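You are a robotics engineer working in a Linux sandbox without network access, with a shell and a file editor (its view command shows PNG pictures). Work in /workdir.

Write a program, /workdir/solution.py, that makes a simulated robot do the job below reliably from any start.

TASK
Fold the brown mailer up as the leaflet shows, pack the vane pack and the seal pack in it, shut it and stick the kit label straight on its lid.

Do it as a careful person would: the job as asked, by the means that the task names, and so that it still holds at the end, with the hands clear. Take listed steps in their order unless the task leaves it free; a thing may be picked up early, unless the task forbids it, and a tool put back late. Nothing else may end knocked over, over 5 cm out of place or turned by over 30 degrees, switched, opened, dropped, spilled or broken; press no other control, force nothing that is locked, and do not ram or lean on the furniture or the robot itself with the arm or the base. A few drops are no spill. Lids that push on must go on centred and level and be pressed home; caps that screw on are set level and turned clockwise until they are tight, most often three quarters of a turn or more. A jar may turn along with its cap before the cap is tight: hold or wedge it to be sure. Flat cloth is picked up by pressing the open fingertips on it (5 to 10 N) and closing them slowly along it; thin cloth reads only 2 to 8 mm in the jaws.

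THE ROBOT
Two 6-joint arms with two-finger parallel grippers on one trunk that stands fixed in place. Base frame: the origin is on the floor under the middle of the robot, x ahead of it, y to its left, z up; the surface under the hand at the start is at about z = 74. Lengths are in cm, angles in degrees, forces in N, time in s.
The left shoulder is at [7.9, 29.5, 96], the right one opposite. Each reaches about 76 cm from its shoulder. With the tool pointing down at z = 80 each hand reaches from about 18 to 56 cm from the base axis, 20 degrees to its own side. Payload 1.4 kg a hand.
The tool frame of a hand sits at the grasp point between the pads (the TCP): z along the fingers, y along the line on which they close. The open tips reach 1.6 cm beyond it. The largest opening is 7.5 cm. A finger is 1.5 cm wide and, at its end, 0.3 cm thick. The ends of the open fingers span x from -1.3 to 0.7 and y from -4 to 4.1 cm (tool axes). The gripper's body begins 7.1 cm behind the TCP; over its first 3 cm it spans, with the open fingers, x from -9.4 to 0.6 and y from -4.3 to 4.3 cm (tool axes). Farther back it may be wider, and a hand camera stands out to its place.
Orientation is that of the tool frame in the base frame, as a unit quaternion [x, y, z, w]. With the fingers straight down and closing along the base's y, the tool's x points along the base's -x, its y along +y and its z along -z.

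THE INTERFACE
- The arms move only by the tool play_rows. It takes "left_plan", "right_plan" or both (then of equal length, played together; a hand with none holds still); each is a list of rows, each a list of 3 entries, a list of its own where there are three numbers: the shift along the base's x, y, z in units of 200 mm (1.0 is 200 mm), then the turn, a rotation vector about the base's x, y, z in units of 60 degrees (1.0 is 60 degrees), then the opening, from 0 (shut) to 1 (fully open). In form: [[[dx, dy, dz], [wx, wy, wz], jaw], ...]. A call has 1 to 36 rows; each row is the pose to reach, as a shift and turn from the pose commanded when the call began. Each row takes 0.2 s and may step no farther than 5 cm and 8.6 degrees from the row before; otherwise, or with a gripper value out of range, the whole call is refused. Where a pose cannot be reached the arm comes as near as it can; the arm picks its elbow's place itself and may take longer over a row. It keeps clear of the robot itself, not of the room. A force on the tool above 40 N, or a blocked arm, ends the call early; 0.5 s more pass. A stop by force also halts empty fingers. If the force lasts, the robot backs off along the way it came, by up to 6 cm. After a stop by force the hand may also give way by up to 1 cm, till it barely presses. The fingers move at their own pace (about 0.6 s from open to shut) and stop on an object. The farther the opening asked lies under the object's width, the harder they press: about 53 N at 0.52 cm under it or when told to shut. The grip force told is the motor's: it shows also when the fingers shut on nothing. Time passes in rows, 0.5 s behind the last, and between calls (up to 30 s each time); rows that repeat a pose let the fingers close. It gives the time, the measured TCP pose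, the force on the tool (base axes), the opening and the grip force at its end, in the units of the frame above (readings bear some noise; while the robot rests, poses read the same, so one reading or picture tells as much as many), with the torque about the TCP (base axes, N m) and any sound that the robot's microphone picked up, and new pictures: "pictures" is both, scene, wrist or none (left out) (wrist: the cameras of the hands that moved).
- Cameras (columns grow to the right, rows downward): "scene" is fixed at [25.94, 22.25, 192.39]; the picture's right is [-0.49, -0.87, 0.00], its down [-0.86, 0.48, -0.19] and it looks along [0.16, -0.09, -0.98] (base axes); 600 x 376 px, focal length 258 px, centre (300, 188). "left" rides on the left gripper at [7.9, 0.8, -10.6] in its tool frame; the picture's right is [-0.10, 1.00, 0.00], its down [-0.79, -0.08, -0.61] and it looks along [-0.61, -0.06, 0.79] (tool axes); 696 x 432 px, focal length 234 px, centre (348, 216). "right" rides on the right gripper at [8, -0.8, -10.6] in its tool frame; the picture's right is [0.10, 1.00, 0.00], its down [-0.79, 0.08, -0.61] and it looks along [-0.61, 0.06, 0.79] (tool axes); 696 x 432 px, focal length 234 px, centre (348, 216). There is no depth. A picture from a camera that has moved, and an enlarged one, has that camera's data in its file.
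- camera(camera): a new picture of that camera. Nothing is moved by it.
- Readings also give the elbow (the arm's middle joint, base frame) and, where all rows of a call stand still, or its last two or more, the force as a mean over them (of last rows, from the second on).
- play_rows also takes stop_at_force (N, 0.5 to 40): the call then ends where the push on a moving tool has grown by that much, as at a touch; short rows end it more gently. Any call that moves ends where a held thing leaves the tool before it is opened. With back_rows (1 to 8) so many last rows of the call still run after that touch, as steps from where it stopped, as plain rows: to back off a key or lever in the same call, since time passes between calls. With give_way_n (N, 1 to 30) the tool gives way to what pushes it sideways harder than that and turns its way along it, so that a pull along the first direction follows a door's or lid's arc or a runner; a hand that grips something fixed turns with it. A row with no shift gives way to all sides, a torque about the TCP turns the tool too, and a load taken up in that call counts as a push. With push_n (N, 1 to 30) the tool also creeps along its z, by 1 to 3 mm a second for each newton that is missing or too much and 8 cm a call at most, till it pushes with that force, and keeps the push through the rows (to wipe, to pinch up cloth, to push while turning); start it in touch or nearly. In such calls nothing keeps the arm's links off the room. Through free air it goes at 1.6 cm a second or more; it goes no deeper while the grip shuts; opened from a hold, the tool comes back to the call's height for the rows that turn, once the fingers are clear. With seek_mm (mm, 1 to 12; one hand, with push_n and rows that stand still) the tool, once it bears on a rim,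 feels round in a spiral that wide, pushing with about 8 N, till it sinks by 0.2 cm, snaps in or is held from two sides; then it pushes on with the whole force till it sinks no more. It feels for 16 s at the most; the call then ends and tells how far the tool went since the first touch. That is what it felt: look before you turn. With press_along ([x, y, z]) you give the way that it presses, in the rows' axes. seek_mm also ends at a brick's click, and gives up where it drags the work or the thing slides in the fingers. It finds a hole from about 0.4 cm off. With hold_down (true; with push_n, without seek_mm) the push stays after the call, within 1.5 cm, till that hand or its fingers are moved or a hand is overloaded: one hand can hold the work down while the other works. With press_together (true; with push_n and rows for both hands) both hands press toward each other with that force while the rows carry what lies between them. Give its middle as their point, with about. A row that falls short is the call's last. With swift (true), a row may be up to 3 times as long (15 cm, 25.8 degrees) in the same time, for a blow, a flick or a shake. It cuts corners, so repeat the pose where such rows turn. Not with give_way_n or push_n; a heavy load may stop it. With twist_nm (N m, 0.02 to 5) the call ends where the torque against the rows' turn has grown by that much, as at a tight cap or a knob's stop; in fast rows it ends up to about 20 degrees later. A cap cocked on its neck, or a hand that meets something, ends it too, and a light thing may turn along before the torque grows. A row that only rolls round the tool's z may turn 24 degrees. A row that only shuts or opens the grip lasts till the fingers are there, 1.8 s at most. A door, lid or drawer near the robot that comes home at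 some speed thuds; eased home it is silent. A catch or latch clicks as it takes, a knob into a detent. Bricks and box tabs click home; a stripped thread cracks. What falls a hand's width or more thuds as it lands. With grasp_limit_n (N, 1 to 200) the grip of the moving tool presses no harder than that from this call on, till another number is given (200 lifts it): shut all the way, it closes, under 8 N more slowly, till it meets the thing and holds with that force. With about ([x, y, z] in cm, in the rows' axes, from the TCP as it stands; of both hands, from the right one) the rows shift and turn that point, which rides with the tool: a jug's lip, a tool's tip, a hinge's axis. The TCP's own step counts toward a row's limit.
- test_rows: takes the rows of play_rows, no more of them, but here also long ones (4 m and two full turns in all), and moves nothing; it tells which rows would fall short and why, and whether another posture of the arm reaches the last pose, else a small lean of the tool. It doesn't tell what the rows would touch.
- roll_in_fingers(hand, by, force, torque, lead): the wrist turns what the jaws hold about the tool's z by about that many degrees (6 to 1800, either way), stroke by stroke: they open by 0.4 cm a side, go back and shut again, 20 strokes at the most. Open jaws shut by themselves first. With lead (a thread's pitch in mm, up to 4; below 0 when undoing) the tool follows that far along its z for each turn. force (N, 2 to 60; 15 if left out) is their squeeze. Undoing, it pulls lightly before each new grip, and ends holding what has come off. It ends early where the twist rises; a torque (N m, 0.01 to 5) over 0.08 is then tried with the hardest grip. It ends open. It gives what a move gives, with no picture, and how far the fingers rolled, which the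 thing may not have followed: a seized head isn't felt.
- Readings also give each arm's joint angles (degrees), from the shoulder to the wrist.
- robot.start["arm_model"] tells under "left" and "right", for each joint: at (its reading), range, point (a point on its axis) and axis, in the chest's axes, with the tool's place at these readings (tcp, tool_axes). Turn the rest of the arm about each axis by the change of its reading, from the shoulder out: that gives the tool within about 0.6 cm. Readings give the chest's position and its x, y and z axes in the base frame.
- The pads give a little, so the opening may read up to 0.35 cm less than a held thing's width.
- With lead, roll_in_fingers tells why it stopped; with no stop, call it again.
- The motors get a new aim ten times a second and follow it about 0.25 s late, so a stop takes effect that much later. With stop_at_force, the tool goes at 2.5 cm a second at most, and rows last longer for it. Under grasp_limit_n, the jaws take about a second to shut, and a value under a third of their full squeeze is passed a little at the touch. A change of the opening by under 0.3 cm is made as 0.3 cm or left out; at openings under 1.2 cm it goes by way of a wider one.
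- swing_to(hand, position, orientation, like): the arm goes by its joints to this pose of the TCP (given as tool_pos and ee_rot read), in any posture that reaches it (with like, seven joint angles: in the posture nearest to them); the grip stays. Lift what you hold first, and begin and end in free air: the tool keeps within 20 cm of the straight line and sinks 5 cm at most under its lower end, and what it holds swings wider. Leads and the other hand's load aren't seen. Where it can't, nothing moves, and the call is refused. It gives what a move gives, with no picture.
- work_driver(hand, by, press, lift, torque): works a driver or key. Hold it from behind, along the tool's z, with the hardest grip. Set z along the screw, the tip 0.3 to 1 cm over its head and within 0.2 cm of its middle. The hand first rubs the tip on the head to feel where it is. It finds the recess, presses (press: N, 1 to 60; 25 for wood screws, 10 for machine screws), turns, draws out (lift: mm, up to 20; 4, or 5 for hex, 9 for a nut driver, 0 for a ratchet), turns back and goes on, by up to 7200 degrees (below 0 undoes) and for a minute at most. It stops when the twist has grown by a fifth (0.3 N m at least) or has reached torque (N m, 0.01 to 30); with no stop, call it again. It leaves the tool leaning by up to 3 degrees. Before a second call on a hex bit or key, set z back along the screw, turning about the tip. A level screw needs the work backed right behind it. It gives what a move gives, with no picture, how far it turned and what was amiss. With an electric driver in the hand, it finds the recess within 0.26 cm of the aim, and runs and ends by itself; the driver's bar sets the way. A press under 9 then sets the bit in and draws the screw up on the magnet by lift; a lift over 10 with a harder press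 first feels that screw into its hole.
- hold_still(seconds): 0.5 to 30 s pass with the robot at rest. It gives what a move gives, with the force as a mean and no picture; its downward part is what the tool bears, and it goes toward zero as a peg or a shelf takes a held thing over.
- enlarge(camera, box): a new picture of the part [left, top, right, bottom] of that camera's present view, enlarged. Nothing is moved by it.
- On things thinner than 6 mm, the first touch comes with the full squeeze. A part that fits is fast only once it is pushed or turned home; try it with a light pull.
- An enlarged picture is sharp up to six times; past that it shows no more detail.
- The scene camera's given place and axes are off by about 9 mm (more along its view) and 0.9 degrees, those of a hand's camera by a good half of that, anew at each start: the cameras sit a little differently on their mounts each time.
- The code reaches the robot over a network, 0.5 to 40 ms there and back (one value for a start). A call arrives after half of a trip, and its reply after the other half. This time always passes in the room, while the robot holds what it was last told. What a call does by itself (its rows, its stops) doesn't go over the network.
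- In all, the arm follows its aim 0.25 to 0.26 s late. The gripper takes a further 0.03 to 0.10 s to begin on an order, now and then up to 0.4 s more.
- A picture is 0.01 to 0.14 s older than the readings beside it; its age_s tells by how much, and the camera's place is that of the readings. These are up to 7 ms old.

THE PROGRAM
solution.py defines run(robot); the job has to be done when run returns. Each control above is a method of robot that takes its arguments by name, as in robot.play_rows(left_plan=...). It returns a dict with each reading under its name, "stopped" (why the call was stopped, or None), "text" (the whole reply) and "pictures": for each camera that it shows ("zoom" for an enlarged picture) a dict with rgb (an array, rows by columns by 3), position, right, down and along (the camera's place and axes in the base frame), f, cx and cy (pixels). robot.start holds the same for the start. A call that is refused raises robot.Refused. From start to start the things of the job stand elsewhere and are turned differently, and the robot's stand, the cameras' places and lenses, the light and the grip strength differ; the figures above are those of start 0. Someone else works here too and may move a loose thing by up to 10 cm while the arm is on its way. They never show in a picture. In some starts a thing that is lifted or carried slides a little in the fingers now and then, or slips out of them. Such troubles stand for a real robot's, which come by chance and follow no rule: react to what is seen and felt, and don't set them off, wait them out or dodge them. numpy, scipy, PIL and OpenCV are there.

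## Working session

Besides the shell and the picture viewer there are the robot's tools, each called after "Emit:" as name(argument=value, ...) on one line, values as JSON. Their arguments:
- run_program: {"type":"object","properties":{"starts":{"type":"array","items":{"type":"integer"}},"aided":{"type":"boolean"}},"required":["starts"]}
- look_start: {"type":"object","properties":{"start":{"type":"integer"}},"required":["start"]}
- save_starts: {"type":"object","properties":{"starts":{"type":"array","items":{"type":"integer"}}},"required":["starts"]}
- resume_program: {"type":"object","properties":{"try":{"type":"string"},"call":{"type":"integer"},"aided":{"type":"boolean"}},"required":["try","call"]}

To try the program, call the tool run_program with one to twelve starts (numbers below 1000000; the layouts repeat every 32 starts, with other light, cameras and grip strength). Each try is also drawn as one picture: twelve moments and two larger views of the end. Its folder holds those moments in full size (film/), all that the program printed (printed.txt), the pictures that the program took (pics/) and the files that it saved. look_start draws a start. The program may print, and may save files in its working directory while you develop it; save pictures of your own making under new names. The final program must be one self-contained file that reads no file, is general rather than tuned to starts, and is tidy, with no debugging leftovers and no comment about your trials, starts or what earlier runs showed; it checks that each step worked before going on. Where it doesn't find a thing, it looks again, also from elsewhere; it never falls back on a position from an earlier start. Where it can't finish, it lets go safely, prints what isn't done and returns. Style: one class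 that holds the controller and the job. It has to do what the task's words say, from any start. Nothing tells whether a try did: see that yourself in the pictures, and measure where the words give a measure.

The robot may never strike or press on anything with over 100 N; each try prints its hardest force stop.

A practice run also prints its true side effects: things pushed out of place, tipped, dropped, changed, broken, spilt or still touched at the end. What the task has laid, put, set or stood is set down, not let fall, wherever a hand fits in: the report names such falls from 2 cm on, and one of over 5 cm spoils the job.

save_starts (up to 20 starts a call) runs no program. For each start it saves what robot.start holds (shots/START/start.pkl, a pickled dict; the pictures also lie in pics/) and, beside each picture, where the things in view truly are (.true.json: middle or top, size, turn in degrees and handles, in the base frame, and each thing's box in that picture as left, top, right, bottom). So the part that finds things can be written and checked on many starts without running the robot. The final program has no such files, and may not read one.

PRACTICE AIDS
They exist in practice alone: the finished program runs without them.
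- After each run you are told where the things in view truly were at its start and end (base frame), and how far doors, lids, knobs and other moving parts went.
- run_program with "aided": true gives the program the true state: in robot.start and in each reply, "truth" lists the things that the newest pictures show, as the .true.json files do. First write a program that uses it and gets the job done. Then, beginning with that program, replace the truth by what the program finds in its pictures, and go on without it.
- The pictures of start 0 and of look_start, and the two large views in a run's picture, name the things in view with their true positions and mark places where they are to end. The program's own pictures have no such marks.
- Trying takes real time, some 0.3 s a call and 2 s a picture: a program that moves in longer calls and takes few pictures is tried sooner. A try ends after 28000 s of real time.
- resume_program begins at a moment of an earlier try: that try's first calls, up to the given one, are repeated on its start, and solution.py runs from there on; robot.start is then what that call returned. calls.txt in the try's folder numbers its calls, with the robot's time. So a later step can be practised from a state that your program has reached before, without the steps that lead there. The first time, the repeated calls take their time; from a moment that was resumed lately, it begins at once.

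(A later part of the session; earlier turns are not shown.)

```bash
cd /workdir; wc -l src/*.py; cat src/a_head.py src/b_motion.py
```

```text
   163 src/a_head.py
   302 src/b_motion.py
   305 src/c_vision.py
   116 src/d_things.py
   208 src/e_slide.py
   102 src/f_packs.py
   353 src/g_fold.py
   107 src/h_shut.py
    69 src/harness.py
   158 src/i_label.py
    70 src/j_job.py
     4 src/z_run.py
  1957 total
"""Fold a roll-end mailer, pack two packs in it, shut it and label it, with two soft arms.

Lengths are in cm, angles in degrees and forces in N. Box axes: x along the front wall, y from the
front wall toward the lid, z up, with the origin on the table under the middle of the bottom.
"""
import re
from collections import namedtuple
from contextlib import suppress
from copy import deepcopy
from functools import partial
from itertools import product

import cv2
import numpy as np
from scipy.ndimage import distance_transform_edt, map_coordinates, minimum_filter
from scipy.sparse.csgraph import dijkstra
from scipy.spatial import KDTree
from scipy.spatial.transform import Rotation

TABLE = 74.0
CARD = 0.3
LID_TOP = 6.7
HANDS = ('left', 'right')
SIDE = {'left': 1, 'right': -1}
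OTHER = {'left': 'right', 'right': 'left'}
DOWN = np.diag([-1.0, 1.0, -1.0])
UP = np.array([0.0, 0.0, 1.0])

PACKS = {'seal pack': (7.0, 5.2, 1.7), 'vane pack': (5.8, 4.6, 1.8)}
LABEL = (10.0, 7.6, 7.5)
FEEDER = (12.0, 11.8, 7.5)
ROOM_CORNER, ROOM_SIZE = np.array([0, -70, TABLE]), (90, 145, 40)

# The arm: links from the shoulder outward, joint limits, stiffness (N m / rad) and the lag by friction.
SHOULDER, UPPER_ARM, FOREARM = (2.0, 0, 0), (0, 0, 26.4), (-6.0, 0, 24.5)
WRIST, GRIPPER = (0, 0, 7.39), (4.39, 0, 16.63)
JOINT_LOW = np.array([-140, -86, 24, -86, -86, -116])
JOINT_HIGH = np.array([140, 116, 173, 86, 86, 116])
STIFFNESS = np.array([80.0, 80, 80, 12, 14, 10])
FRICTION = np.array([0.15, 0.33, 0.2, 0.28, 0.19, 0.21])
USUAL_POSTURE = np.array([0.0, 30, 100, 50, 0, 0])
LONGEST_LEAD = 10.5
JAW_SPAN = 7.5
FINGER_END = 1.6

# Balls (x, y, z, radius; tool axes) that enclose a finger and the rest of a hand.
FINGER_BALLS = np.array([(0, 0, 0.8, 0.8), (-1.2, 0, -2, 1.7), (-3, 0, -5, 2.7)])
HAND_BALLS = np.array([(-2.5, 0, -10, 4.3), (-6.5, 0, -10, 4.3), (8, 0, -10.6, 2.5), (3.5, 0, -12, 2),
                       (-4.4, 0, -16.6, 5)])

# A place for a hand: TCP, tool axes, opening (0 to 1) and the force that the fingertip exerts.
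Pose = namedtuple('Pose', 'point axes jaw force')

# A panel of the flat blank: the panel it hangs on, a point of its crease, the direction from the
# crease to its free edge, and its outline.
Panel = namedtuple('Panel', 'parent crease outward outline')


def blank_panels():
    """The panels of the mailer, each after the one that it hangs on."""
    def both(half):
        return half + [(-x, y) for x, y in half[::-1]]

    panels = {
        'bottom': Panel(None, None, None, both([(9.8, -6.15), (9.8, 6.15)])),
        'front': Panel('bottom', (0, -6.15), (0, -1),
                       both([(0.4, -11.6), (1.1, -12.65), (9.5, -12.65), (9.5, -6.15)])),
        'back': Panel('bottom', (0, 6.15), (0, 1), both([(9.5, 6.15), (9.5, 12.65)])),
        'lid': Panel('back', (0, 12.65), (0, 1), both([(8.7, 12.65), (8.7, 24.6)])),
        'flap': Panel('lid', (0, 24.6), (0, 1), both([(8.2, 24.6), (8.2, 28.2), (7.55, 29.75), (6.0, 30.4)])),
    }
    ear = [(9.5, 6.4), (14.85, 6.4), (15.25, 6.85), (15.25, 10.85), (12.7, 12.2), (9.5, 12.4)]
    wing = [(8.7, 12.85), (9.9, 13.25), (11.4, 14.05), (12.8, 15.6), (14.25, 17.85), (14.25, 21.9), (8.7, 23.9)]
    for side, sign in SIDE.items():
        for name, parent, outline in (
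                ('front ear', 'front', [(x, -y) for x, y in ear]),
                ('back ear', 'back', ear),
                ('wing', 'lid', wing),
                ('outer', 'bottom', [(9.8, -6.27), (16.32, -6.27), (16.32, 6.27), (9.8, 6.27)]),
                ('top', side + ' outer', [(16.32, -5.87), (17, -5.87), (17, 5.87), (16.32, 5.87)]),
                ('inner', side + ' top', [(17, -5.85), (23.3, -5.55), (23.3, 5.55), (17, 5.85)])):
            outline = [(-sign * x, y) for x, y in outline]
            panels[f'{side} {name}'] = Panel(parent, (outline[0][0], 0), (-sign, 0), outline)
    return panels


PANELS = blank_panels()

# Points round the lower and the upper face of each panel, equally many for each.
RIMS = np.array([[np.concatenate([np.linspace((*a, z), (*b, z), 6) for a, b in zip(corners, corners[1:] + corners[:1])])
                  for corners in ((panel.outline + panel.outline[-1:] * 4)[:8] for panel in PANELS.values())]
                 for z in (0, CARD)])

# Where a fingertip can take the card along (right half): near a panel's corner the table rubs least.
FLAT_SPOTS = [(7, -3.5), (7, 3.5), (7.8, 10.7), (7, 14.5), (12.4, 9), (14, -4), (14, 4), (7.8, -10.7), (12.4, -9)]

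# The mailer's usual places (x, y, yaw) for the work on its back, on its front and sides, and on its flap.
BACK_PLACE, FRONT_PLACE, FLAP_PLACE = (37, 0, 0), (41, 0, -90), (43, 5, -90)

# How the hand stands while it swings a front or a back ear: at the ear's angles, its roll, its lean outward and to the back.
EAR_POSES = {-1: ((0, 90, 150), (0, 0, 0), (50, 52, 54), (0, -3, 0)),
             1: ((-20, 60, 100, 150), (-10, -10, -10, 0), (54, 52, 45, 30), (-12, -25, -35, -45))}


def turn(x=0.0, y=0.0, z=0.0):
    """The rotation matrix of a rotation vector."""
    return cv2.Rodrigues(np.radians([x, y, z], dtype=float))[0]


def turn_of(matrix):
    """The rotation vector of a rotation matrix."""
    return np.degrees(Rotation.from_matrix(matrix).as_rotvec())


def wrap(angle, period=360):
    return (angle + period / 2) % period - period / 2


def heading(vector):
    return np.degrees(np.arctan2(vector[1], vector[0]))


def polar(angle, length=1.0):
    return length * np.array([np.cos(np.radians(angle)), np.sin(np.radians(angle))])


def tool_axes(roll=0.0, lean=(0, 0)):
    """Fingers down and rolled about the vertical, then the hand's body leant toward (x, y)."""
    return turn(-lean[1], lean[0]) @ turn(z=roll) @ DOWN


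class MailerJob:
    """The controller of the two arms, the vision, and the steps of the job."""

    def __init__(self, robot):
        self.robot = robot
        self.readings = robot.start
        chest = np.array(robot.start['chest position'], float)
        self.mount = {hand: chest + (6, 30 * SIDE[hand], 0) for hand in HANDS}
        # What is estimated from pictures: the box's (x, y, yaw), each crease's angle, the scene camera's
        # error, and for each arm its joint offsets, base shift and camera error, and that camera's tilt when parked.
        self.model = {name: np.zeros(1) for name in PANELS} | {hand + ' parked': np.zeros(3) for hand in HANDS}
        self.model.update(box=np.array([40.0, 0, 0]), scene=np.zeros(6), left=np.zeros(15), right=np.zeros(15))
        self.sent = {hand: self.read_pose(hand) for hand in HANDS}
        self.goal = {hand: Pose(*self.sent[hand], self.opening(hand) / JAW_SPAN, np.zeros(3)) for hand in HANDS}
        self.slack = {hand: np.zeros(6) for hand in HANDS}
        self.sag = {hand: np.zeros(6) for hand in HANDS}
        self.aim = {hand: self.read_posture(hand) for hand in HANDS}
        self.edges = self.edge_samples()
        self.surface = self.surface_samples()
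        self.spread = {}
        self.things = {}
        self.backdrop = np.zeros(ROOM_SIZE[:2], bool)
        self.rehearsal = None
        self.clicks = 0
        self.put_back = None
        self.overview = self.last_look = None
        self.adrift = False
        self.undone = 'finding the things'
        self.troubles = (RuntimeError, robot.Refused)
        self.table_tint = 1.0
        self.map_room()

    # ------------------------------------------------------------------ kinematics

    def forward(self, hand, joints):
        """The TCP and tool axes of a posture, and a point and the axis of each joint."""
        swivel = turn(z=joints[0])
        upper, fore, link = (swivel @ turn(y=pitch) for pitch in np.cumsum(joints[1:4]))
        shoulder = self.mount[hand] + swivel @ SHOULDER
        elbow = shoulder + upper @ UPPER_ARM
        wrist = elbow + fore @ FOREARM
        centre = wrist + link @ WRIST
        axes = link @ turn(x=joints[4]) @ turn(z=joints[5])
        pivots = np.array([self.mount[hand], shoulder, elbow, wrist, centre, centre])
        spindles = np.array([UP, swivel[:, 1], swivel[:, 1], swivel[:, 1], link[:, 0], axes[:, 2]])
        return centre + axes @ GRIPPER, axes, pivots, spindles

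    def inverse(self, hand, point, axes):
        """The posture that puts the tool at a pose; the arm is stretched if that is too far."""
        centre = point - axes @ GRIPPER - self.mount[hand]
        swivel = heading(centre)
        local = turn(z=-swivel) @ axes
        pitch = heading((local[2, 2], local[0, 2])) % 360
        swing = -np.degrees(np.arcsin(np.clip(local[1, 2], -1, 1)))
        roll = heading((turn(y=pitch) @ turn(x=swing)).T @ local[:, 0])
        wrist = np.array([centre[2], np.hypot(*centre[:2]) - SHOULDER[0]]) - polar(pitch, WRIST[2])
        upper, fore = np.linalg.norm(UPPER_ARM), np.linalg.norm(FOREARM)
        bend = np.degrees(np.arccos(np.clip((wrist @ wrist - upper ** 2 - fore ** 2) / (2 * upper * fore), -1, 1)))
        shoulder = heading(wrist) - heading(polar(bend, fore) + (upper, 0))
        elbow = bend - heading((FOREARM[2], FOREARM[0]))
        return np.array([swivel, shoulder, elbow, pitch - shoulder - elbow, swing, roll])

    def base_shift(self, hand):
        """The shift of an arm's base that goes with its estimated joint offsets."""
        offsets, shift = self.model[hand][:6], self.model[hand][6:9]
        return shift + self.forward(hand, USUAL_POSTURE)[0] - self.forward(hand, USUAL_POSTURE + offsets)[0]

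    def true_pose(self, hand, joints):
        """Where the tool truly is when the motors read a posture."""
        point, axes = self.forward(hand, joints + self.model[hand][:6])[:2]
        return point + self.base_shift(hand), axes

    def posture(self, hand, pose):
        """The joint aims that put the tool truly at a pose while the fingertip exerts its force."""
        joints = self.inverse(hand, pose.point - self.base_shift(hand), pose.axes)
        point, axes, pivots, spindles = self.forward(hand, joints)
        levers = np.cross(spindles, point + FINGER_END * axes[:, 2] - pivots)
        give = levers @ pose.force / 100 / STIFFNESS
        return joints - self.model[hand][:6] + np.degrees(give) / max(np.linalg.norm(give @ levers) / LONGEST_LEAD, 1)

    def margin(self, hand, pose):
        """How many degrees the nearest joint stays off its limit at a pose; below 0 is out of reach."""
        joints = self.posture(hand, pose)
        return min((joints - JOINT_LOW).min(), (JOINT_HIGH - joints).min())

    def balls(self, hand, pose):
        """The centres and radii of balls that enclose a hand, its wrist motor and its forearm at a pose."""
        spread = np.array([0, pose.jaw * JAW_SPAN / 2, 0, 0])
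        balls = np.vstack([FINGER_BALLS + spread, FINGER_BALLS - spread, HAND_BALLS])
        pivots, spindles = self.forward(hand, self.inverse(hand, pose.point, pose.axes))[2:]
        motor, forearm = pivots[4] - 6.3 * spindles[4], np.linspace(pivots[3], pivots[2], 4)[:3]
        return np.vstack([pose.point + balls[:, :3] @ pose.axes.T, motor, forearm]), np.r_[balls[:, 3], 3.8, [4.5] * 3]

    @staticmethod
    def gap(first, second):
        """The room between two sets of balls."""
        return (np.linalg.norm(first[0][:, None] - second[0], axis=2) - first[1][:, None] - second[1]).min()

    def ease(self, hand, pose):
        """How well a pose can be taken, in cm: the least of its joint margin / 3 and its room to other things."""
        centres, radii = self.balls(hand, pose)
        room = np.minimum(self.room_at(centres), self.room_at(centres + np.clip(pose.force * (0.4, 0.4, 0), -2, 2)))
        return min(self.margin(hand, pose) / 3, (room - radii).min())

    # ------------------------------------------------------------------ readings and poses

    def read_pose(self, hand):
        return (np.array(self.readings[hand + '_tool_pos'], float),
                Rotation.from_quat(self.readings[hand + '_ee_rot']).as_matrix())

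    def read_posture(self, hand):
        return self.inverse(hand, *self.read_pose(hand))

    def opening(self, hand):
        return self.readings[hand + '_grip_width']

    def fingertip(self, hand):
        """The true place of the point midway between the ends of the fingers."""
        point, axes = self.true_pose(hand, self.read_posture(hand))
        return point + FINGER_END * axes[:, 2]

    def box_frame(self):
        x, y, yaw = self.model['box']
        return np.array([x, y, TABLE]), turn(z=yaw)

    def in_box(self, point):
        origin, axes = self.box_frame()
        return (point - origin) @ axes

    @staticmethod
    def pose(tip, axes, jaw=0.0, force=(0, 0, 0), on=(0, 0)):
        """The pose that brings the point `on` (tool x, y) at the fingers' end to `tip`."""
        return Pose(np.asarray(tip, float) - axes @ (*on, FINGER_END), axes, jaw, np.asarray(force, float))

    @staticmethod
    def tip_of(pose):
        return pose.point + FINGER_END * pose.axes[:, 2]

    def box_pose(self, tip, roll=0.0, lean=(0, 0), jaw=0.0, force=(0, 0, 0), on=(0, 0)):
        """A pose given in the box's axes."""
        origin, axes = self.box_frame()
        return self.pose(origin + axes @ tip, axes @ tool_axes(roll, lean), jaw, axes @ force, on)

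    def carried(self, pose, box):
        """The pose that lies as this one does to the box, once the box is at (x, y, yaw)."""
        origin, axes = self.box_frame()
        spin = turn(z=box[2]) @ axes.T
        return Pose((*box[:2], TABLE) + spin @ (pose.point - origin), spin @ pose.axes, pose.jaw, spin @ pose.force)

    @staticmethod
    def shifted(pose, shift):
        """The pose moved by a shift, and exerting no force."""
        return pose._replace(point=pose.point + shift, force=np.zeros(3))

    @staticmethod
    def between(start, end, share):
        """The pose that lies a share of the way from one pose to another."""
        point, _, jaw, force = (first + share * (last - first) for first, last in zip(start, end))
        return Pose(point, turn(*share * turn_of(end.axes @ start.axes.T)) @ start.axes, jaw, force)

    # ------------------------------------------------------------------ motion

    def move(self, step=3.0, dwell=0, **paths):
        """Lead one or both hands along straight lines through lists of poses, `step` cm a row at most."""
        paths = {hand: [path] if isinstance(path, Pose) else path for hand, path in paths.items()}
        if self.rehearsal is not None:
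            self.rehearsal += [(hand, pose) for hand, path in paths.items() for pose in path]
            self.goal.update({hand: path[-1] for hand, path in paths.items()})
            return
        rows = {hand: [self.goal[hand]] for hand in paths}
        for index in range(max(map(len, paths.values()))):
            legs = {hand: (rows[hand][-1], path[min(index, len(path) - 1)]) for hand, path in paths.items()}
            count = max(max(np.linalg.norm(end.point - start.point) / step,
                            np.linalg.norm(turn_of(end.axes @ start.axes.T)) / min(7.0, 3 + 3 * step),
                            np.linalg.norm(end.force - start.force) / (3 + 4 * step),
                            1) for start, end in legs.values())
            for share in np.linspace(0, 1, int(np.ceil(count - 1e-6)) + 1)[1:]:
                for hand, leg in legs.items():
                    rows[hand].append(self.between(*leg, share))
        self.play({hand: poses[1:] + poses[-1:] * dwell for hand, poses in rows.items()})

    def play(self, rows, **options):
        """Send true poses to the motors, in as many calls as they need."""
        if min(self.margin(hand, poses[-1]) for hand, poses in rows.items()) < -4:
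            raise RuntimeError('a pose is out of reach')
        aims = {hand: [self.motor_aim(hand, pose) for pose in poses] for hand, poses in rows.items()}
        while any(aims.values()):
            aims = self.spaced(aims)
            plans = {hand: [[((point - self.sent[hand][0]) / 20).tolist(),
                             (turn_of(axes @ self.sent[hand][1].T) / 60).tolist(), float(np.clip(jaw, 0, 1))]
                            for point, axes, jaw in aims[hand][:36]] for hand in aims}
            count = min(next((index for index, row in enumerate(plan) if np.linalg.norm(row[1]) > 2.7), len(plan))
                        for plan in plans.values())
            self.take(self.robot.play_rows(**{hand + '_plan': plan[:count] for hand, plan in plans.items()}, **options))
            stop, short = self.readings['stopped'], re.search(r'out of reach.*?row (\d+)', self.readings['text'])
            self.sent.update({hand: aims[hand][int(short[1]) - 1 if short else count - 1][:2] for hand in aims})
            if stop:
                self.sent = {hand: self.read_pose(hand) for hand in HANDS}
            self.adrift |= bool(short)
            if stop and 'left the tool' in stop:
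                count = max(int(re.search(r'row (\d+)', stop)[1]) - 1, 0)
            elif stop or short:
                self.goal = {hand: Pose(*self.true_pose(hand, self.read_posture(hand)), pose.jaw, np.zeros(3))
                             for hand, pose in self.goal.items()}
                raise RuntimeError('a move has been ' + ('stopped' if stop else 'out of reach'))
            aims = {hand: aims[hand][count:] for hand in aims}
        self.goal.update({hand: poses[-1] for hand, poses in rows.items()})

    def motor_aim(self, hand, pose):
        """What to command next for a pose: each joint is led by its friction, in the way that it moves."""
        joints = self.posture(hand, pose) + self.sag[hand]
        self.slack[hand] = np.clip(self.slack[hand] + 2 * (joints - self.aim[hand]), -FRICTION, FRICTION)
        self.aim[hand] = joints
        return *self.forward(hand, np.clip(joints + self.slack[hand], JOINT_LOW, JOINT_HIGH))[:2], pose.jaw

    def trim(self, *hands):
        """In free air, make up for what the joints' readings still lack."""
        if self.rehearsal is not None:
            return
        self.wait(0.5)
        for hand in hands:
            lack = self.posture(hand, self.goal[hand]) - self.read_posture(hand)
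            self.sag[hand] = np.clip(self.sag[hand] + lack, -1, 1)
        self.move(dwell=1, **{hand: self.goal[hand] for hand in hands})

    def spaced(self, aims):
        """The same aims, with rows put in wherever one would step too far."""
        rows = {hand: [(*self.sent[hand], self.goal[hand].jaw)] for hand in aims}
        for ends in zip(*aims.values()):
            legs = [(rows[hand][-1], end, turn_of(end[1] @ rows[hand][-1][1].T)) for hand, end in zip(aims, ends)]
            count = 1 + int(max(max(np.linalg.norm(end[0] - start[0]) / 4.8, np.linalg.norm(swing) / 8.3)
                                for start, end, swing in legs))
            for share in np.arange(1, count + 1) / count:
                for hand, (start, end, swing) in zip(aims, legs):
                    rows[hand].append((start[0] + share * (end[0] - start[0]),
                                       turn(*share * swing) @ start[1], end[2]))
        return {hand: poses[1:] for hand, poses in rows.items()}

    def wait(self, seconds):
        if self.rehearsal is None:
            self.take(self.robot.hold_still(seconds=seconds))

    def take(self, reply):
        """Keep the readings of a reply, and count the clicks that it tells of."""
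        self.readings = reply
        self.clicks += sum(line.count('click') for line in reply['text'].splitlines() if line.startswith('heard'))

    def route(self, hand, start, end, other, load=0.0):
        """The cost and the poses of the best way through free air; `other` is the other hand's balls.

        The way runs by the joints between places near its two ends. `load` is the radius of a held thing.
        """
        def retreats(pose):
            shifts = [UP * height for height in (4, 10, 18, 27)] + [-pose.axes[:, 2] * way for way in (6, 14)]
            away = polar(heading(pose.point - card.data[card.data[:, 2].argsort()[-200:]].mean(0)), 8)
            return [self.shifted(pose, shift) for shift in shifts + [(*away, 3)]]

        card = KDTree(self.card_points())
        stops = [self.shifted(start, 0), end, self.home(hand)] + retreats(start) + retreats(end)
        postures = [np.clip(self.posture(hand, stop), JOINT_LOW + 2, JOINT_HIGH - 2) for stop in stops]

        def leg(first, last):
            count = 1 + int(max(np.linalg.norm(stops[last].point - stops[first].point) / 3.5,
                                np.abs(postures[last] - postures[first]).max() / 12))
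            jaw = max(start.jaw, end.jaw) if first and last != 1 else stops[int(first > 0)].jaw
            return [Pose(*self.true_pose(hand, joints), jaw, np.zeros(3))
                    for joints in np.linspace(postures[first], postures[last], count + 1)[1:]]

        def toll(pose):
            centres, radii = self.balls(hand, pose)
            centres, radii = np.vstack([centres, pose.point]), np.r_[radii, load]
            room = np.min([self.room_at(centres), card.query(centres)[0] - 1.5, centres[:, 2] - TABLE + 1.5], 0)
            return 1 + max(3 - min((room - radii).min(), self.gap((centres, radii), other) - 3), 0) ** 3

        costs = np.array([[np.linalg.norm(last.point - first.point) / 4 + 1 for last in stops] for first in stops])
        legs = {}
        while True:
            lengths, before = dijkstra(costs, indices=0, return_predecessors=True)
            way = [1]
            while way[0]:
                way.insert(0, before[way[0]])
            pairs = list(zip(way, way[1:]))
            if all(pair in legs for pair in pairs):
                path = [start] + [pose for pair in pairs for pose in legs[pair]][:-1]
                return lengths[1], path[1:] + [self.between(path[-1], end, share) for share in (0.55, 0.85, 1)]
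            for pair in set(pairs) - set(legs):
                legs[pair] = leg(*pair)
                costs[pair] = 1 + sum(map(toll, legs[pair]))

    def travel(self, load=0.0, **ends):
        """Bring one or both hands to poses in free air, clear of each other and of all things."""
        if self.rehearsal is not None:
            self.move(**ends)
            return
        options = []
        for order in dict.fromkeys((tuple(ends), tuple(ends)[::-1])):
            places, paths, total = dict(self.goal), {}, 0
            for hand in order:
                other = OTHER[hand]
                cost, paths[hand] = self.route(hand, places[hand], ends[hand], self.balls(other, places[other]), load)
                places[hand], total = ends[hand], total + cost
            options.append((total, paths))
        paths = min(options, key=lambda option: option[0])[1]
        self.sag.update({hand: np.zeros(6) for hand in ends})
        gaps = [self.gap(*(self.balls(hand, ([self.goal[hand]] + paths.get(hand, []))[:count + 1][-1]) for hand in HANDS))
                for count in range(1 + max(map(len, paths.values())))]
        if min(gaps) >= min(gaps[0], gaps[-1], 6):
            self.move(step=4.5, **paths)
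        else:
            for hand, path in paths.items():
                self.move(step=4.5, **{hand: path})

    def home(self, hand):
        """The pose in which a hand is out of the scene camera's view of the work, and sees it from the side."""
        return self.pose((29, 42 * SIDE[hand], TABLE + 21), tool_axes(0, (-18, 27 * SIDE[hand])), self.goal[hand].jaw)

    def park(self, *hands):
        self.travel(**{hand: self.home(hand) for hand in hands or HANDS})

    def withdraw(self, hand, distance):
        """Draw a hand back along its fingers."""
        pose = self.goal[hand]
        self.move(step=2, **{hand: [self.shifted(pose, 0), self.shifted(pose, -distance * pose.axes[:, 2])]})

    def check(self, condition, trouble):
        """Break off the present step unless a condition holds."""
        if not condition and self.rehearsal is None:
            raise RuntimeError(trouble)

    def pinch(self, hand, name):
        """Shut the jaws on a panel."""
        self.move(dwell=4, **{hand: self.goal[hand]._replace(jaw=0.0)})
        self.note('pinch ' + name, hand, cam=None)
        self.check(0.1 < self.opening(hand) < 1, f'the jaws have missed the {name}')
```

```bash
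cd /workdir; cat src/g_fold.py
```

```text
    # ------------------------------------------------------------------ folding

    @staticmethod
    def spring(angle, length):
        """The moment (N cm) with which a crease of some length resists being folded to an angle."""
        return 0.046 * length * min(angle, 0.48 * angle + 5)

    def plane(self, outward, along, camera, aside=0.0):
        """A maker of poses in the upright plane that leads from the box at a heading, `along` to its left.

        The flat of the fingers faces the box, the camera is to the plane's left (1) or right (-1), and
        the hand leans toward the camera by `aside`. The maker takes the place (out, up) of the point of
        the fingers that touches, how far the hand tilts outward, the force (out, up), and how far that
        point lies from the fingers' end.
        """
        origin, axes = self.box_frame()
        out = axes @ (*polar(outward), 0)
        left = np.cross(UP, out)
        upright = turn(*-camera * aside * out) @ axes @ tool_axes(outward - 90 * camera)

        def at(place, tilt, force=(0, 0), up=0.0, jaw=0.0, face=1):
            tilted = turn(*tilt * left)
            touch = origin + along * left + place[0] * out + place[1] * UP
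            tip = touch + tilted @ (face * (0.3 + 0.21 * up) * out - up * UP)
            return self.pose(tip, tilted @ upright, jaw, force[0] * out + force[1] * UP)
        return at

    @staticmethod
    def astride(at, outer, inner, force):
        """The pose in a plane that has the two fingertips at two places."""
        across = np.subtract(outer, inner)
        return at(np.add(outer, inner) / 2, -heading(across), force, jaw=np.linalg.norm(across) / JAW_SPAN, face=0)

    def hold(self, hand, pose):
        """Press the mailer to the table."""
        self.move(step=0.7, **{hand: [self.shifted(pose, 0), pose]})

    def hinge(self, name):
        """A point of a panel's crease and the axis about which it folds, in the base frame."""
        panel = PANELS[name]
        point, axes = self.on_panel(panel.parent, (*panel.crease, CARD / 2))
        return point, axes @ (panel.outward[1], -panel.outward[0], 0)

    def bear(self, hand, name, bent, angle, seconds):
        """Hold a panel at an angle until its crease has taken a set; `bent` gives the hand's pose for an angle."""
        if self.rehearsal is not None:
            return
        point, axis = self.hinge(name)
        aim = angle
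        for pause in (0.5, 0.1 * seconds, 0.2 * seconds, 0.3 * seconds)[:2 + int(seconds) // 10]:
            self.wait(max(pause, 0.5))
            got, wanted = (np.cross(axis, tip - point) for tip in (self.fingertip(hand), self.tip_of(bent(angle))))
            aim = np.clip(aim + heading((got @ wanted, np.cross(got, wanted) @ axis)), angle - 30, angle + 25)
            self.push(hand, [bent(aim)], 0.5)
        self.wait(max(0.4 * seconds, 0.5))

    @staticmethod
    def chain_end(crease, widths, angles):
        """Where (out, up) a row of panels ends when each is bent by an angle against the one before."""
        return (crease, 0) + sum(polar(angle, width) for angle, width in zip(np.cumsum(angles), widths))

    def overrun(self, hand):
        """How far a fingertip has run ahead over the table, as it does when nothing bears its force."""
        if self.rehearsal is not None:
            return 0
        return (self.fingertip(hand) - self.tip_of(self.goal[hand]))[:2] @ polar(heading(self.goal[hand].force))

    def pry(self, hand, name, along, held):
        """Raise the free edge of the front wall or the flap by friction, so far that it stays off the table.

        The other hand holds the card down `held` cm behind that edge.
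        """
        way, other = PANELS[name].outward[1], OTHER[hand]
        crease, edge = way * PANELS[name].crease[1], max(way * y for _, y in PANELS[name].outline)
        length = 2 * max(x for x, _ in PANELS[name].outline)
        at = self.plane(90 * way, along, way, 8)
        hold = self.box_pose((along, way * (edge - held), CARD), 0, (0, -43 * way), force=-18 * UP)

        def bent(angle, press, off=0.0):
            force = polar(angle + 90, self.spring(angle, length) / (edge - crease)) if angle else (0, -2.5)
            return at((crease + off, 0.2) + polar(angle, edge - crease), -5 - 0.15 * angle, force - polar(angle, press))

        self.approach(**{hand: at((edge + 1, 2), -5), other: self.shifted(hold, 2 * UP)})
        self.hold(other, hold)
        for _ in range(3):
            if self.catch_edge(hand, at, edge, 12):
                self.push(hand, [bent(angle, np.interp(angle, (20, 50), (12, 8))) for angle in range(0, 46, 5)], 0.7)
                self.wait(2)
            self.note('pried', hand)
            risen = self.overrun(hand) < 1.9
            if risen:
                self.push(hand, [bent(32, 7), bent(20, 3), bent(16, 0, 1.5), at((edge + 1.5, 3), -5)])
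                break
            self.push(hand, [self.shifted(self.goal[hand], 3 * UP), at((edge + 1.5, 4), -5), at((edge + 1, 2), -5)], 1.5)
        self.withdraw(other, 3)
        self.creased(name, 22 * risen)
        self.check(risen, f'the fingertip has slipped off the {name}')

    def fold_pose(self, at, crease, radius, length, angle, tilt):
        """The fingertip on the outer face of a panel that is bent to an angle."""
        return at((crease, CARD / 2) + polar(angle, radius) + polar(angle - 90, CARD / 2), tilt,
                  (polar(angle + 90) - polar(angle, 0.2)) * self.spring(angle, length) / radius)

    def raise_lid(self):
        """Pinch the flap and draw the lid up, taut, so that it is the back wall that bends."""
        at = self.plane(90, 0, 1, 10)
        on_bottom = self.box_pose((0, 3, CARD), 0, (0, -40), force=-18 * UP)

        def drawn(angle, pull=10, jaw=0.0, beyond=0.0):
            end = self.chain_end(6.15, (6.5, 14.7 + beyond), (angle, 0.2 * angle))
            force = polar(1.15 * angle, pull) + polar(1.15 * angle + 90, self.spring(angle, 19) / 21 * (pull > 0))
            return at(end, min(90 - 1.2 * angle, 60), force, jaw=jaw, face=0)

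        self.approach(left=at((33, 2.5), 60, jaw=0.45, face=0), right=self.shifted(on_bottom, 2 * UP))
        self.hold('right', on_bottom)
        self.move(step=1.5, left=[at(place, 60, jaw=0.45, face=0) for place in ((31, 2.4), (27.4, 2.3))])
        self.creased('flap', 0)
        self.pinch('left', 'flap')
        self.move(step=1.5, left=[drawn(angle) for angle in range(10, 71, 10)])
        self.wait(6)
        self.note('70', 'left', 'right')
        self.move(step=1.5, left=[drawn(60, 6), drawn(50, 3), drawn(40, 0)])
        self.move(dwell=2, left=drawn(40, 0, 0.6))
        self.move(left=drawn(40, 0, 0.6, 6), right=self.shifted(on_bottom, 2 * UP))
        self.creased('back', 36)
        self.creased('flap', 12)
        self.note('let go', 'left')

    def raise_back_wall(self):
        """Reach in under the lid and over-fold the back wall."""
        at = self.plane(90, 0, 1, 10)
        on_bottom = self.box_pose((0, -3.5, CARD), 0, (0, -46), force=-18 * UP)
        self.approach(left=at((30, 5), 66), right=self.shifted(on_bottom, 2 * UP))
        self.hold('right', on_bottom)

        def bent(angle, share=1.0):
            return self.fold_pose(at, 6.15, 4.8, 19 * share, angle, np.clip(140 - angle, 25, 68))

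        self.move(step=2, left=[at((28, 3), 68), at((16, 2), 68)])
        self.move(step=1, left=[at((11, 2), 68), bent(45, 0.5)])
        self.note('under', 'left')
        self.move(step=0.8, left=[bent(angle) for angle in range(55, 86, 10)])
        self.move(step=0.8, left=[bent(angle) for angle in range(95, 150, 9)])
        self.bear('left', 'back', bent, 148, 25)
        self.move(step=1.2, left=[bent(angle, (angle - 85) / 80) for angle in range(135, 84, -10)] + [at((12, 6), 50), at((18, 12), 30)])
        self.note('done', 'left')
        self.withdraw('right', 10)
        for name, angle in (('back', 88), ('lid', 0), ('left back ear', -18), ('right back ear', -18)):
            self.creased(name, angle, 5)
        self.creased('flap', 12)

    def raise_front_wall(self):
        """Push the front wall up by its edge, then over-fold it; the fingertip stays well under the edge."""
        at, leant = self.plane(-90, 3.6, -1, 22), self.plane(-90, 3.8, -1, 33)
        hold, rest = self.box_pose((4.5, 1.7, 0.6), 180, (44, -6), force=-20 * UP), max(self.angle('front'), 20)

        def by_edge(angle):
            tilt, press, up = (np.interp(angle, (25, 41, 70), values) for values in ((12, 12, 20), (6, 5, 0), (1.5, 2, 2.2)))
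            force = polar(angle + 90, 0.14 * (angle - rest)) - polar(angle, press)
            return at((6.15, 0) + polar(angle, 6.5), tilt, force, up=up)

        def bent(angle, share=1.0):
            return self.fold_pose(leant, 6.15, np.interp(angle, (100, 135), (4.5, 5)), 19 * share, angle,
                                  np.interp(angle, (75, 120), (22, 35)))

        self.approach(left=at((13.5, 2.6), 12, up=1.5), right=self.shifted(hold, 2 * UP))
        self.hold('right', hold)
        edge = [by_edge(angle) for angle in np.linspace(np.clip(rest - 5, 25, 65), 70, 6)]
        self.push('left', [self.shifted(edge[0], 0)] + edge
                  + [bent(angle, np.interp(angle, (80, 120), (0.7, 1))) for angle in range(80, 141, 10)])
        self.note('front 140', 'left', 'right')
        self.bear('left', 'front', bent, 143, 25)
        self.push('left', [bent(angle, (angle - 85) / 80) for angle in range(135, 84, -10)]
                  + [at((9, 6), 20), at((9, 10), 10)], 1.2)
        self.note('done', 'left', 'right')
        self.withdraw('right', 10)
        for name, angle in (('front', 87), ('left front ear', -14), ('right front ear', -14)):
            self.creased(name, angle, 5)

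    def push(self, hand, poses, step=0.8):
        """Lead one hand through some poses while the other, which holds the mailer down, braces against it."""
        hold = self.goal[OTHER[hand]]
        braced = [hold._replace(force=hold.force * UP - pose.force * (0.65, 0.65, 0)) for pose in poses]
        self.move(step, **{hand: poses, OTHER[hand]: braced})

    def fold_ear(self, hand, end):
        """Swing an ear in and almost against its wall, so that it stays across the bottom."""
        name = f'{hand} {"back" if end > 0 else "front"} ear'

        def bent(angle, share=0.8, **place):
            return self.ear_pose(hand, end, angle, share, **place)

        start = min(self.angle(name), -16)
        self.push(hand, [bent(start - 18, 0, radius=7, height=3), bent(start - 20, 0)]
                  + [bent(angle) for angle in np.linspace(start, 150, 12)], 1.1)
        self.bear(hand, name, bent, 156, 10)
        self.push(hand, [bent(angle, (angle - 90) / 100) for angle in range(140, 79, -15)] + [bent(60, 0)], 1.5)
        self.note('ear', hand)
        self.creased(name, 90)

    def grip_front(self, hand, other, low=False):
        """Pinch the front wall at a hand's own end and press it down, while the other hand goes to a pose.

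        The hand leans over the side wall; if `low`, so far that its wrist stays clear of the bent flap.
        """
        side, (x, z, lean) = -SIDE[hand], (4.8, 4.55, 48) if low else (6, 4.3, 35)
        grip = self.box_pose((x * side, -6.15, z), 90 + 90 * side, (lean * side, 0), 0.6)
        self.approach(**{hand: self.shifted(grip, -4.5 * grip.axes[:, 2]), OTHER[hand]: other})
        self.move(step=1.5, **{hand: grip})
        self.pinch(hand, 'front')
        self.move(step=0.5, **{hand: grip._replace(jaw=0.0, force=-14 * UP)})

    def release_front(self, hand):
        self.move(step=0.5, **{hand: self.shifted(self.goal[hand], 0)})
        self.move(dwell=2, **{hand: self.goal[hand]._replace(jaw=0.6)})
        self.withdraw(hand, 5)

    def ear_pose(self, hand, end, angle, share=0.0, radius=4.3, height=1.4):
        """The fingertip low on the outer face of the front (-1) or back (1) ear on a hand's side."""
        side, (angles, rolls, outward, backward) = -SIDE[hand], EAR_POSES[end]
        along, normal = (np.r_[polar(way), 0] * (side, -end, 1) for way in (angle, angle - 90))
        tip = (9.5 * side, 6.15 * end, height) + radius * along + (0.5 + 0.3 * abs(normal[0])) * normal
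        return self.box_pose(tip, 90 + side * np.interp(angle, angles, rolls),
                             (side * np.interp(angle, angles, outward), np.interp(angle, angles, backward)),
                             force=-normal * share * self.spring(angle + 15, 6) / radius)

    def square_back_wall(self, hand):
        """Nudge the back wall upright: short of its set, a creased panel stays wherever it is put."""
        self.push(hand, [self.box_pose((-SIDE[hand] * x, y, 3.5), 90, (-SIDE[hand] * 62, -3))
                         for x, y in ((12.5, 4), (12.5, 10), (8.7, 10), (8.7, 8), (8.7, 6.6), (8.7, 6.6), (8.7, 8.5), (13, 8.5))], 1.3)
        self.note('squared', hand)
        self.creased('back', 88, 3)

    def curl_side(self, hand):
        """Raise the free edge of a side flap by friction and curl it up, so that it stays off the table."""
        at = self.plane(90 + 90 * SIDE[hand], 0, SIDE[hand], 12)

        def curled(angle):
            outer = 0.3 * angle
            end = self.chain_end(9.8, (6.86, 6.64), (outer, angle - outer))
            return at(end + (0, 0.2), np.interp(angle, (35, 100), (-5, 20)),
                      polar(angle + 90, 0.015 * angle) - polar(angle, np.interp(angle, (10, 40, 90), (8, 6.5, 1.5))),
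                      np.interp(angle, (45, 90), (0, 1.5)))

        self.creased(hand + ' top', 0)
        for _ in range(5):
            self.push(hand, [at((24.5, 4), -5), at((24.3, 1.5), -5)], 3)
            if self.catch_edge(hand, at, 23.3, 8):
                self.push(hand, [curled(angle) for angle in range(5, 50, 7)], 0.7)
                self.note('47', hand, cam=hand)
                if self.overrun(hand) < 1:
                    break
            self.push(hand, [self.shifted(self.goal[hand], 2 * UP)])
        else:
            raise RuntimeError(f'the {hand} flap does not rise')
        self.push(hand, [curled(angle) for angle in range(55, 106, 10)], 1)
        self.wait(1.5)
        self.push(hand, [at((20, 9), 30), at((25, 6), 45), at((23, 1.5), 55)], 2)
        self.note('curled', hand, cam=hand)
        self.creased(hand + ' top', 42)

    def roll_side(self, hand):
        """Get under a curled side flap, raise it and roll it over the ears between the jaws, till its tabs drop in."""
        at = self.plane(90 + 90 * SIDE[hand], 0, SIDE[hand], 25)

        def raised(angle):
            return self.fold_pose(at, 9.8, 5, 12.5, angle, 55)

        def astride(outer, inner, force):
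            return self.astride(at, outer, inner, force)

        def rolled(bend):
            inner = self.chain_end(9.8, (6.67, 0.68, 4.4), (90, bend / 2, bend / 2)) + polar(bend, 0.3)
            return astride((9.95, min(5.2, inner[1])), inner, (-4, -3 * np.sin(np.radians(bend))))

        def pinched(width, height=1.4, force=(-1, 0)):
            return astride((9.9, height), (9.9 - width, height), force)

        self.push(hand, [at((19, 1.2), 55), at((15.2, 1.1), 55)] + [raised(angle) for angle in range(22, 93, 10)], 1)
        self.push(hand, [astride((11.2, 5.3), (10, 7.5), (-3.5, 0)), astride((11, 5.4), (9, 9.5), (-3, 0))]
                  + [rolled(bend) for bend in range(40, 141, 10)]
                  + [pinched(width, height, (-3, -4)) for width, height in ((4.2, 2), (3.2, 1.3), (2.6, 1.3))])
        self.note('rolled', hand, cam=hand)
        clicks = self.clicks
        self.push(hand, [pinched(1.2)] * 4)
        self.note('1.2', hand, cam=hand)
        for width in (0.95, 0.8, 1.05, 0.9, 0.65):
            self.push(hand, [pinched(1.6)] * 2 + [pinched(1.6, 2.7)] * 2 + [pinched(width, 2.7)] * 5)
            self.note(f'{width}', hand, cam=hand)
            self.push(hand, [pinched(width, 1.2, (-1, -10))] * 3, 0.4)
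            self.note('dragged', hand, cam=hand)
            if self.clicks > clicks + 1:
                break
        self.push(hand, [pinched(1.5)] * 2 + [pinched(2.6, force=(0, 0)), at((9.3, 8.5), 0, jaw=0.35, face=0)], 1.5)
        self.push(hand, [at((9, 9), 50, up=1.5)], 2)
        self.push(hand, [at((8.7, 6.8), 50, (0, -force), up=1.5) for force in (0, 6, 12, 12, 12, 0)] + [at((9, 9.5), 50, up=1.5)])
        self.note('pressed', hand, cam=hand)
        for part, sprung in (('outer', 51), ('top', 53), ('inner', 62)):
            self.creased(f'{hand} {part}', *((89.6, 2) if self.clicks > clicks else (sprung,)))

    def fold_side(self, hand):
        """Curl the side flap on a hand's side up, unless it is, and roll it over the ears."""
        at = self.plane(90 + 90 * SIDE[hand], 0, SIDE[hand], 12)
        if self.angle(hand + ' top') + self.angle(hand + ' inner') + self.angle(hand + ' outer') < 30:
            self.grip_front(OTHER[hand], at((24.5, 4), -5))
            self.curl_side(hand)
        else:
            self.grip_front(OTHER[hand], at((25, 3), 55))
        self.roll_side(hand)
        self.release_front(OTHER[hand])
        self.creased('front', 89, 3)

    def catch_edge(self, hand, at, edge, force):
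        """Slide a fingertip over the table against an edge of the card; return whether the edge stops it.

        The push grows slowly, since a fingertip that jerks over the table hops on to the card.
        """
        self.trim(hand)
        self.push(hand, [at((edge + 0.8 * max(1 - press / 4, 0), 0.2), -5, (-press, -np.interp(press, (4, 12), (2.5, 3.5))))
                         for press in (*np.arange(0, 6, 0.5), *range(6, force + 1))], 0.7)
        self.note('caught', hand, cam=None)
        return self.overrun(hand) < force / 6

    def fold_back(self):
        """Pry the front wall off the table while the card is flat, then stand the back wall up, with the lid on it."""
        if self.angle('front') < 10:
            self.pry('right', 'front', -2.6, 13.5)
            self.look()
            self.check(self.angle('front') >= 10, 'the front wall has not stayed up')
        if self.angle('back') < 22:
            if self.angle('flap') < 12:
                self.pry('left', 'flap', 0, 15)
            self.raise_lid()
        self.raise_back_wall()

    def turn_in_ears(self, hand):
        """Turn in both ears on a hand's side."""
        self.grip_front(OTHER[hand], self.ear_pose(hand, -1, min(self.angle(hand + ' front ear'), -16) - 18, 0, 7, 3))
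        self.fold_ear(hand, -1)
        self.push(hand, [self.box_pose((-17.5 * SIDE[hand], y, 3), 90, (-52 * SIDE[hand], -10)) for y in (0, 9)], 3)
        self.fold_ear(hand, 1)
        self.square_back_wall(hand)
        self.push(hand, [self.box_pose((-15 * SIDE[hand], 0, 2), 90, (-52 * SIDE[hand], -3))]
                  + [self.ear_pose(hand, -1, angle) for angle in (45, 70, 100, 100, 60)], 2)
        self.withdraw(hand, 5)
        self.release_front(OTHER[hand])

    def ears_are_in(self, hand):
        return all(72 < self.angle(f'{hand} {end} ear') < 125 for end in ('front', 'back'))

    def side_is_locked(self, hand):
        return self.angle(hand + ' outer') > 80 and self.angle(hand + ' top') + self.angle(hand + ' inner') > 150
```

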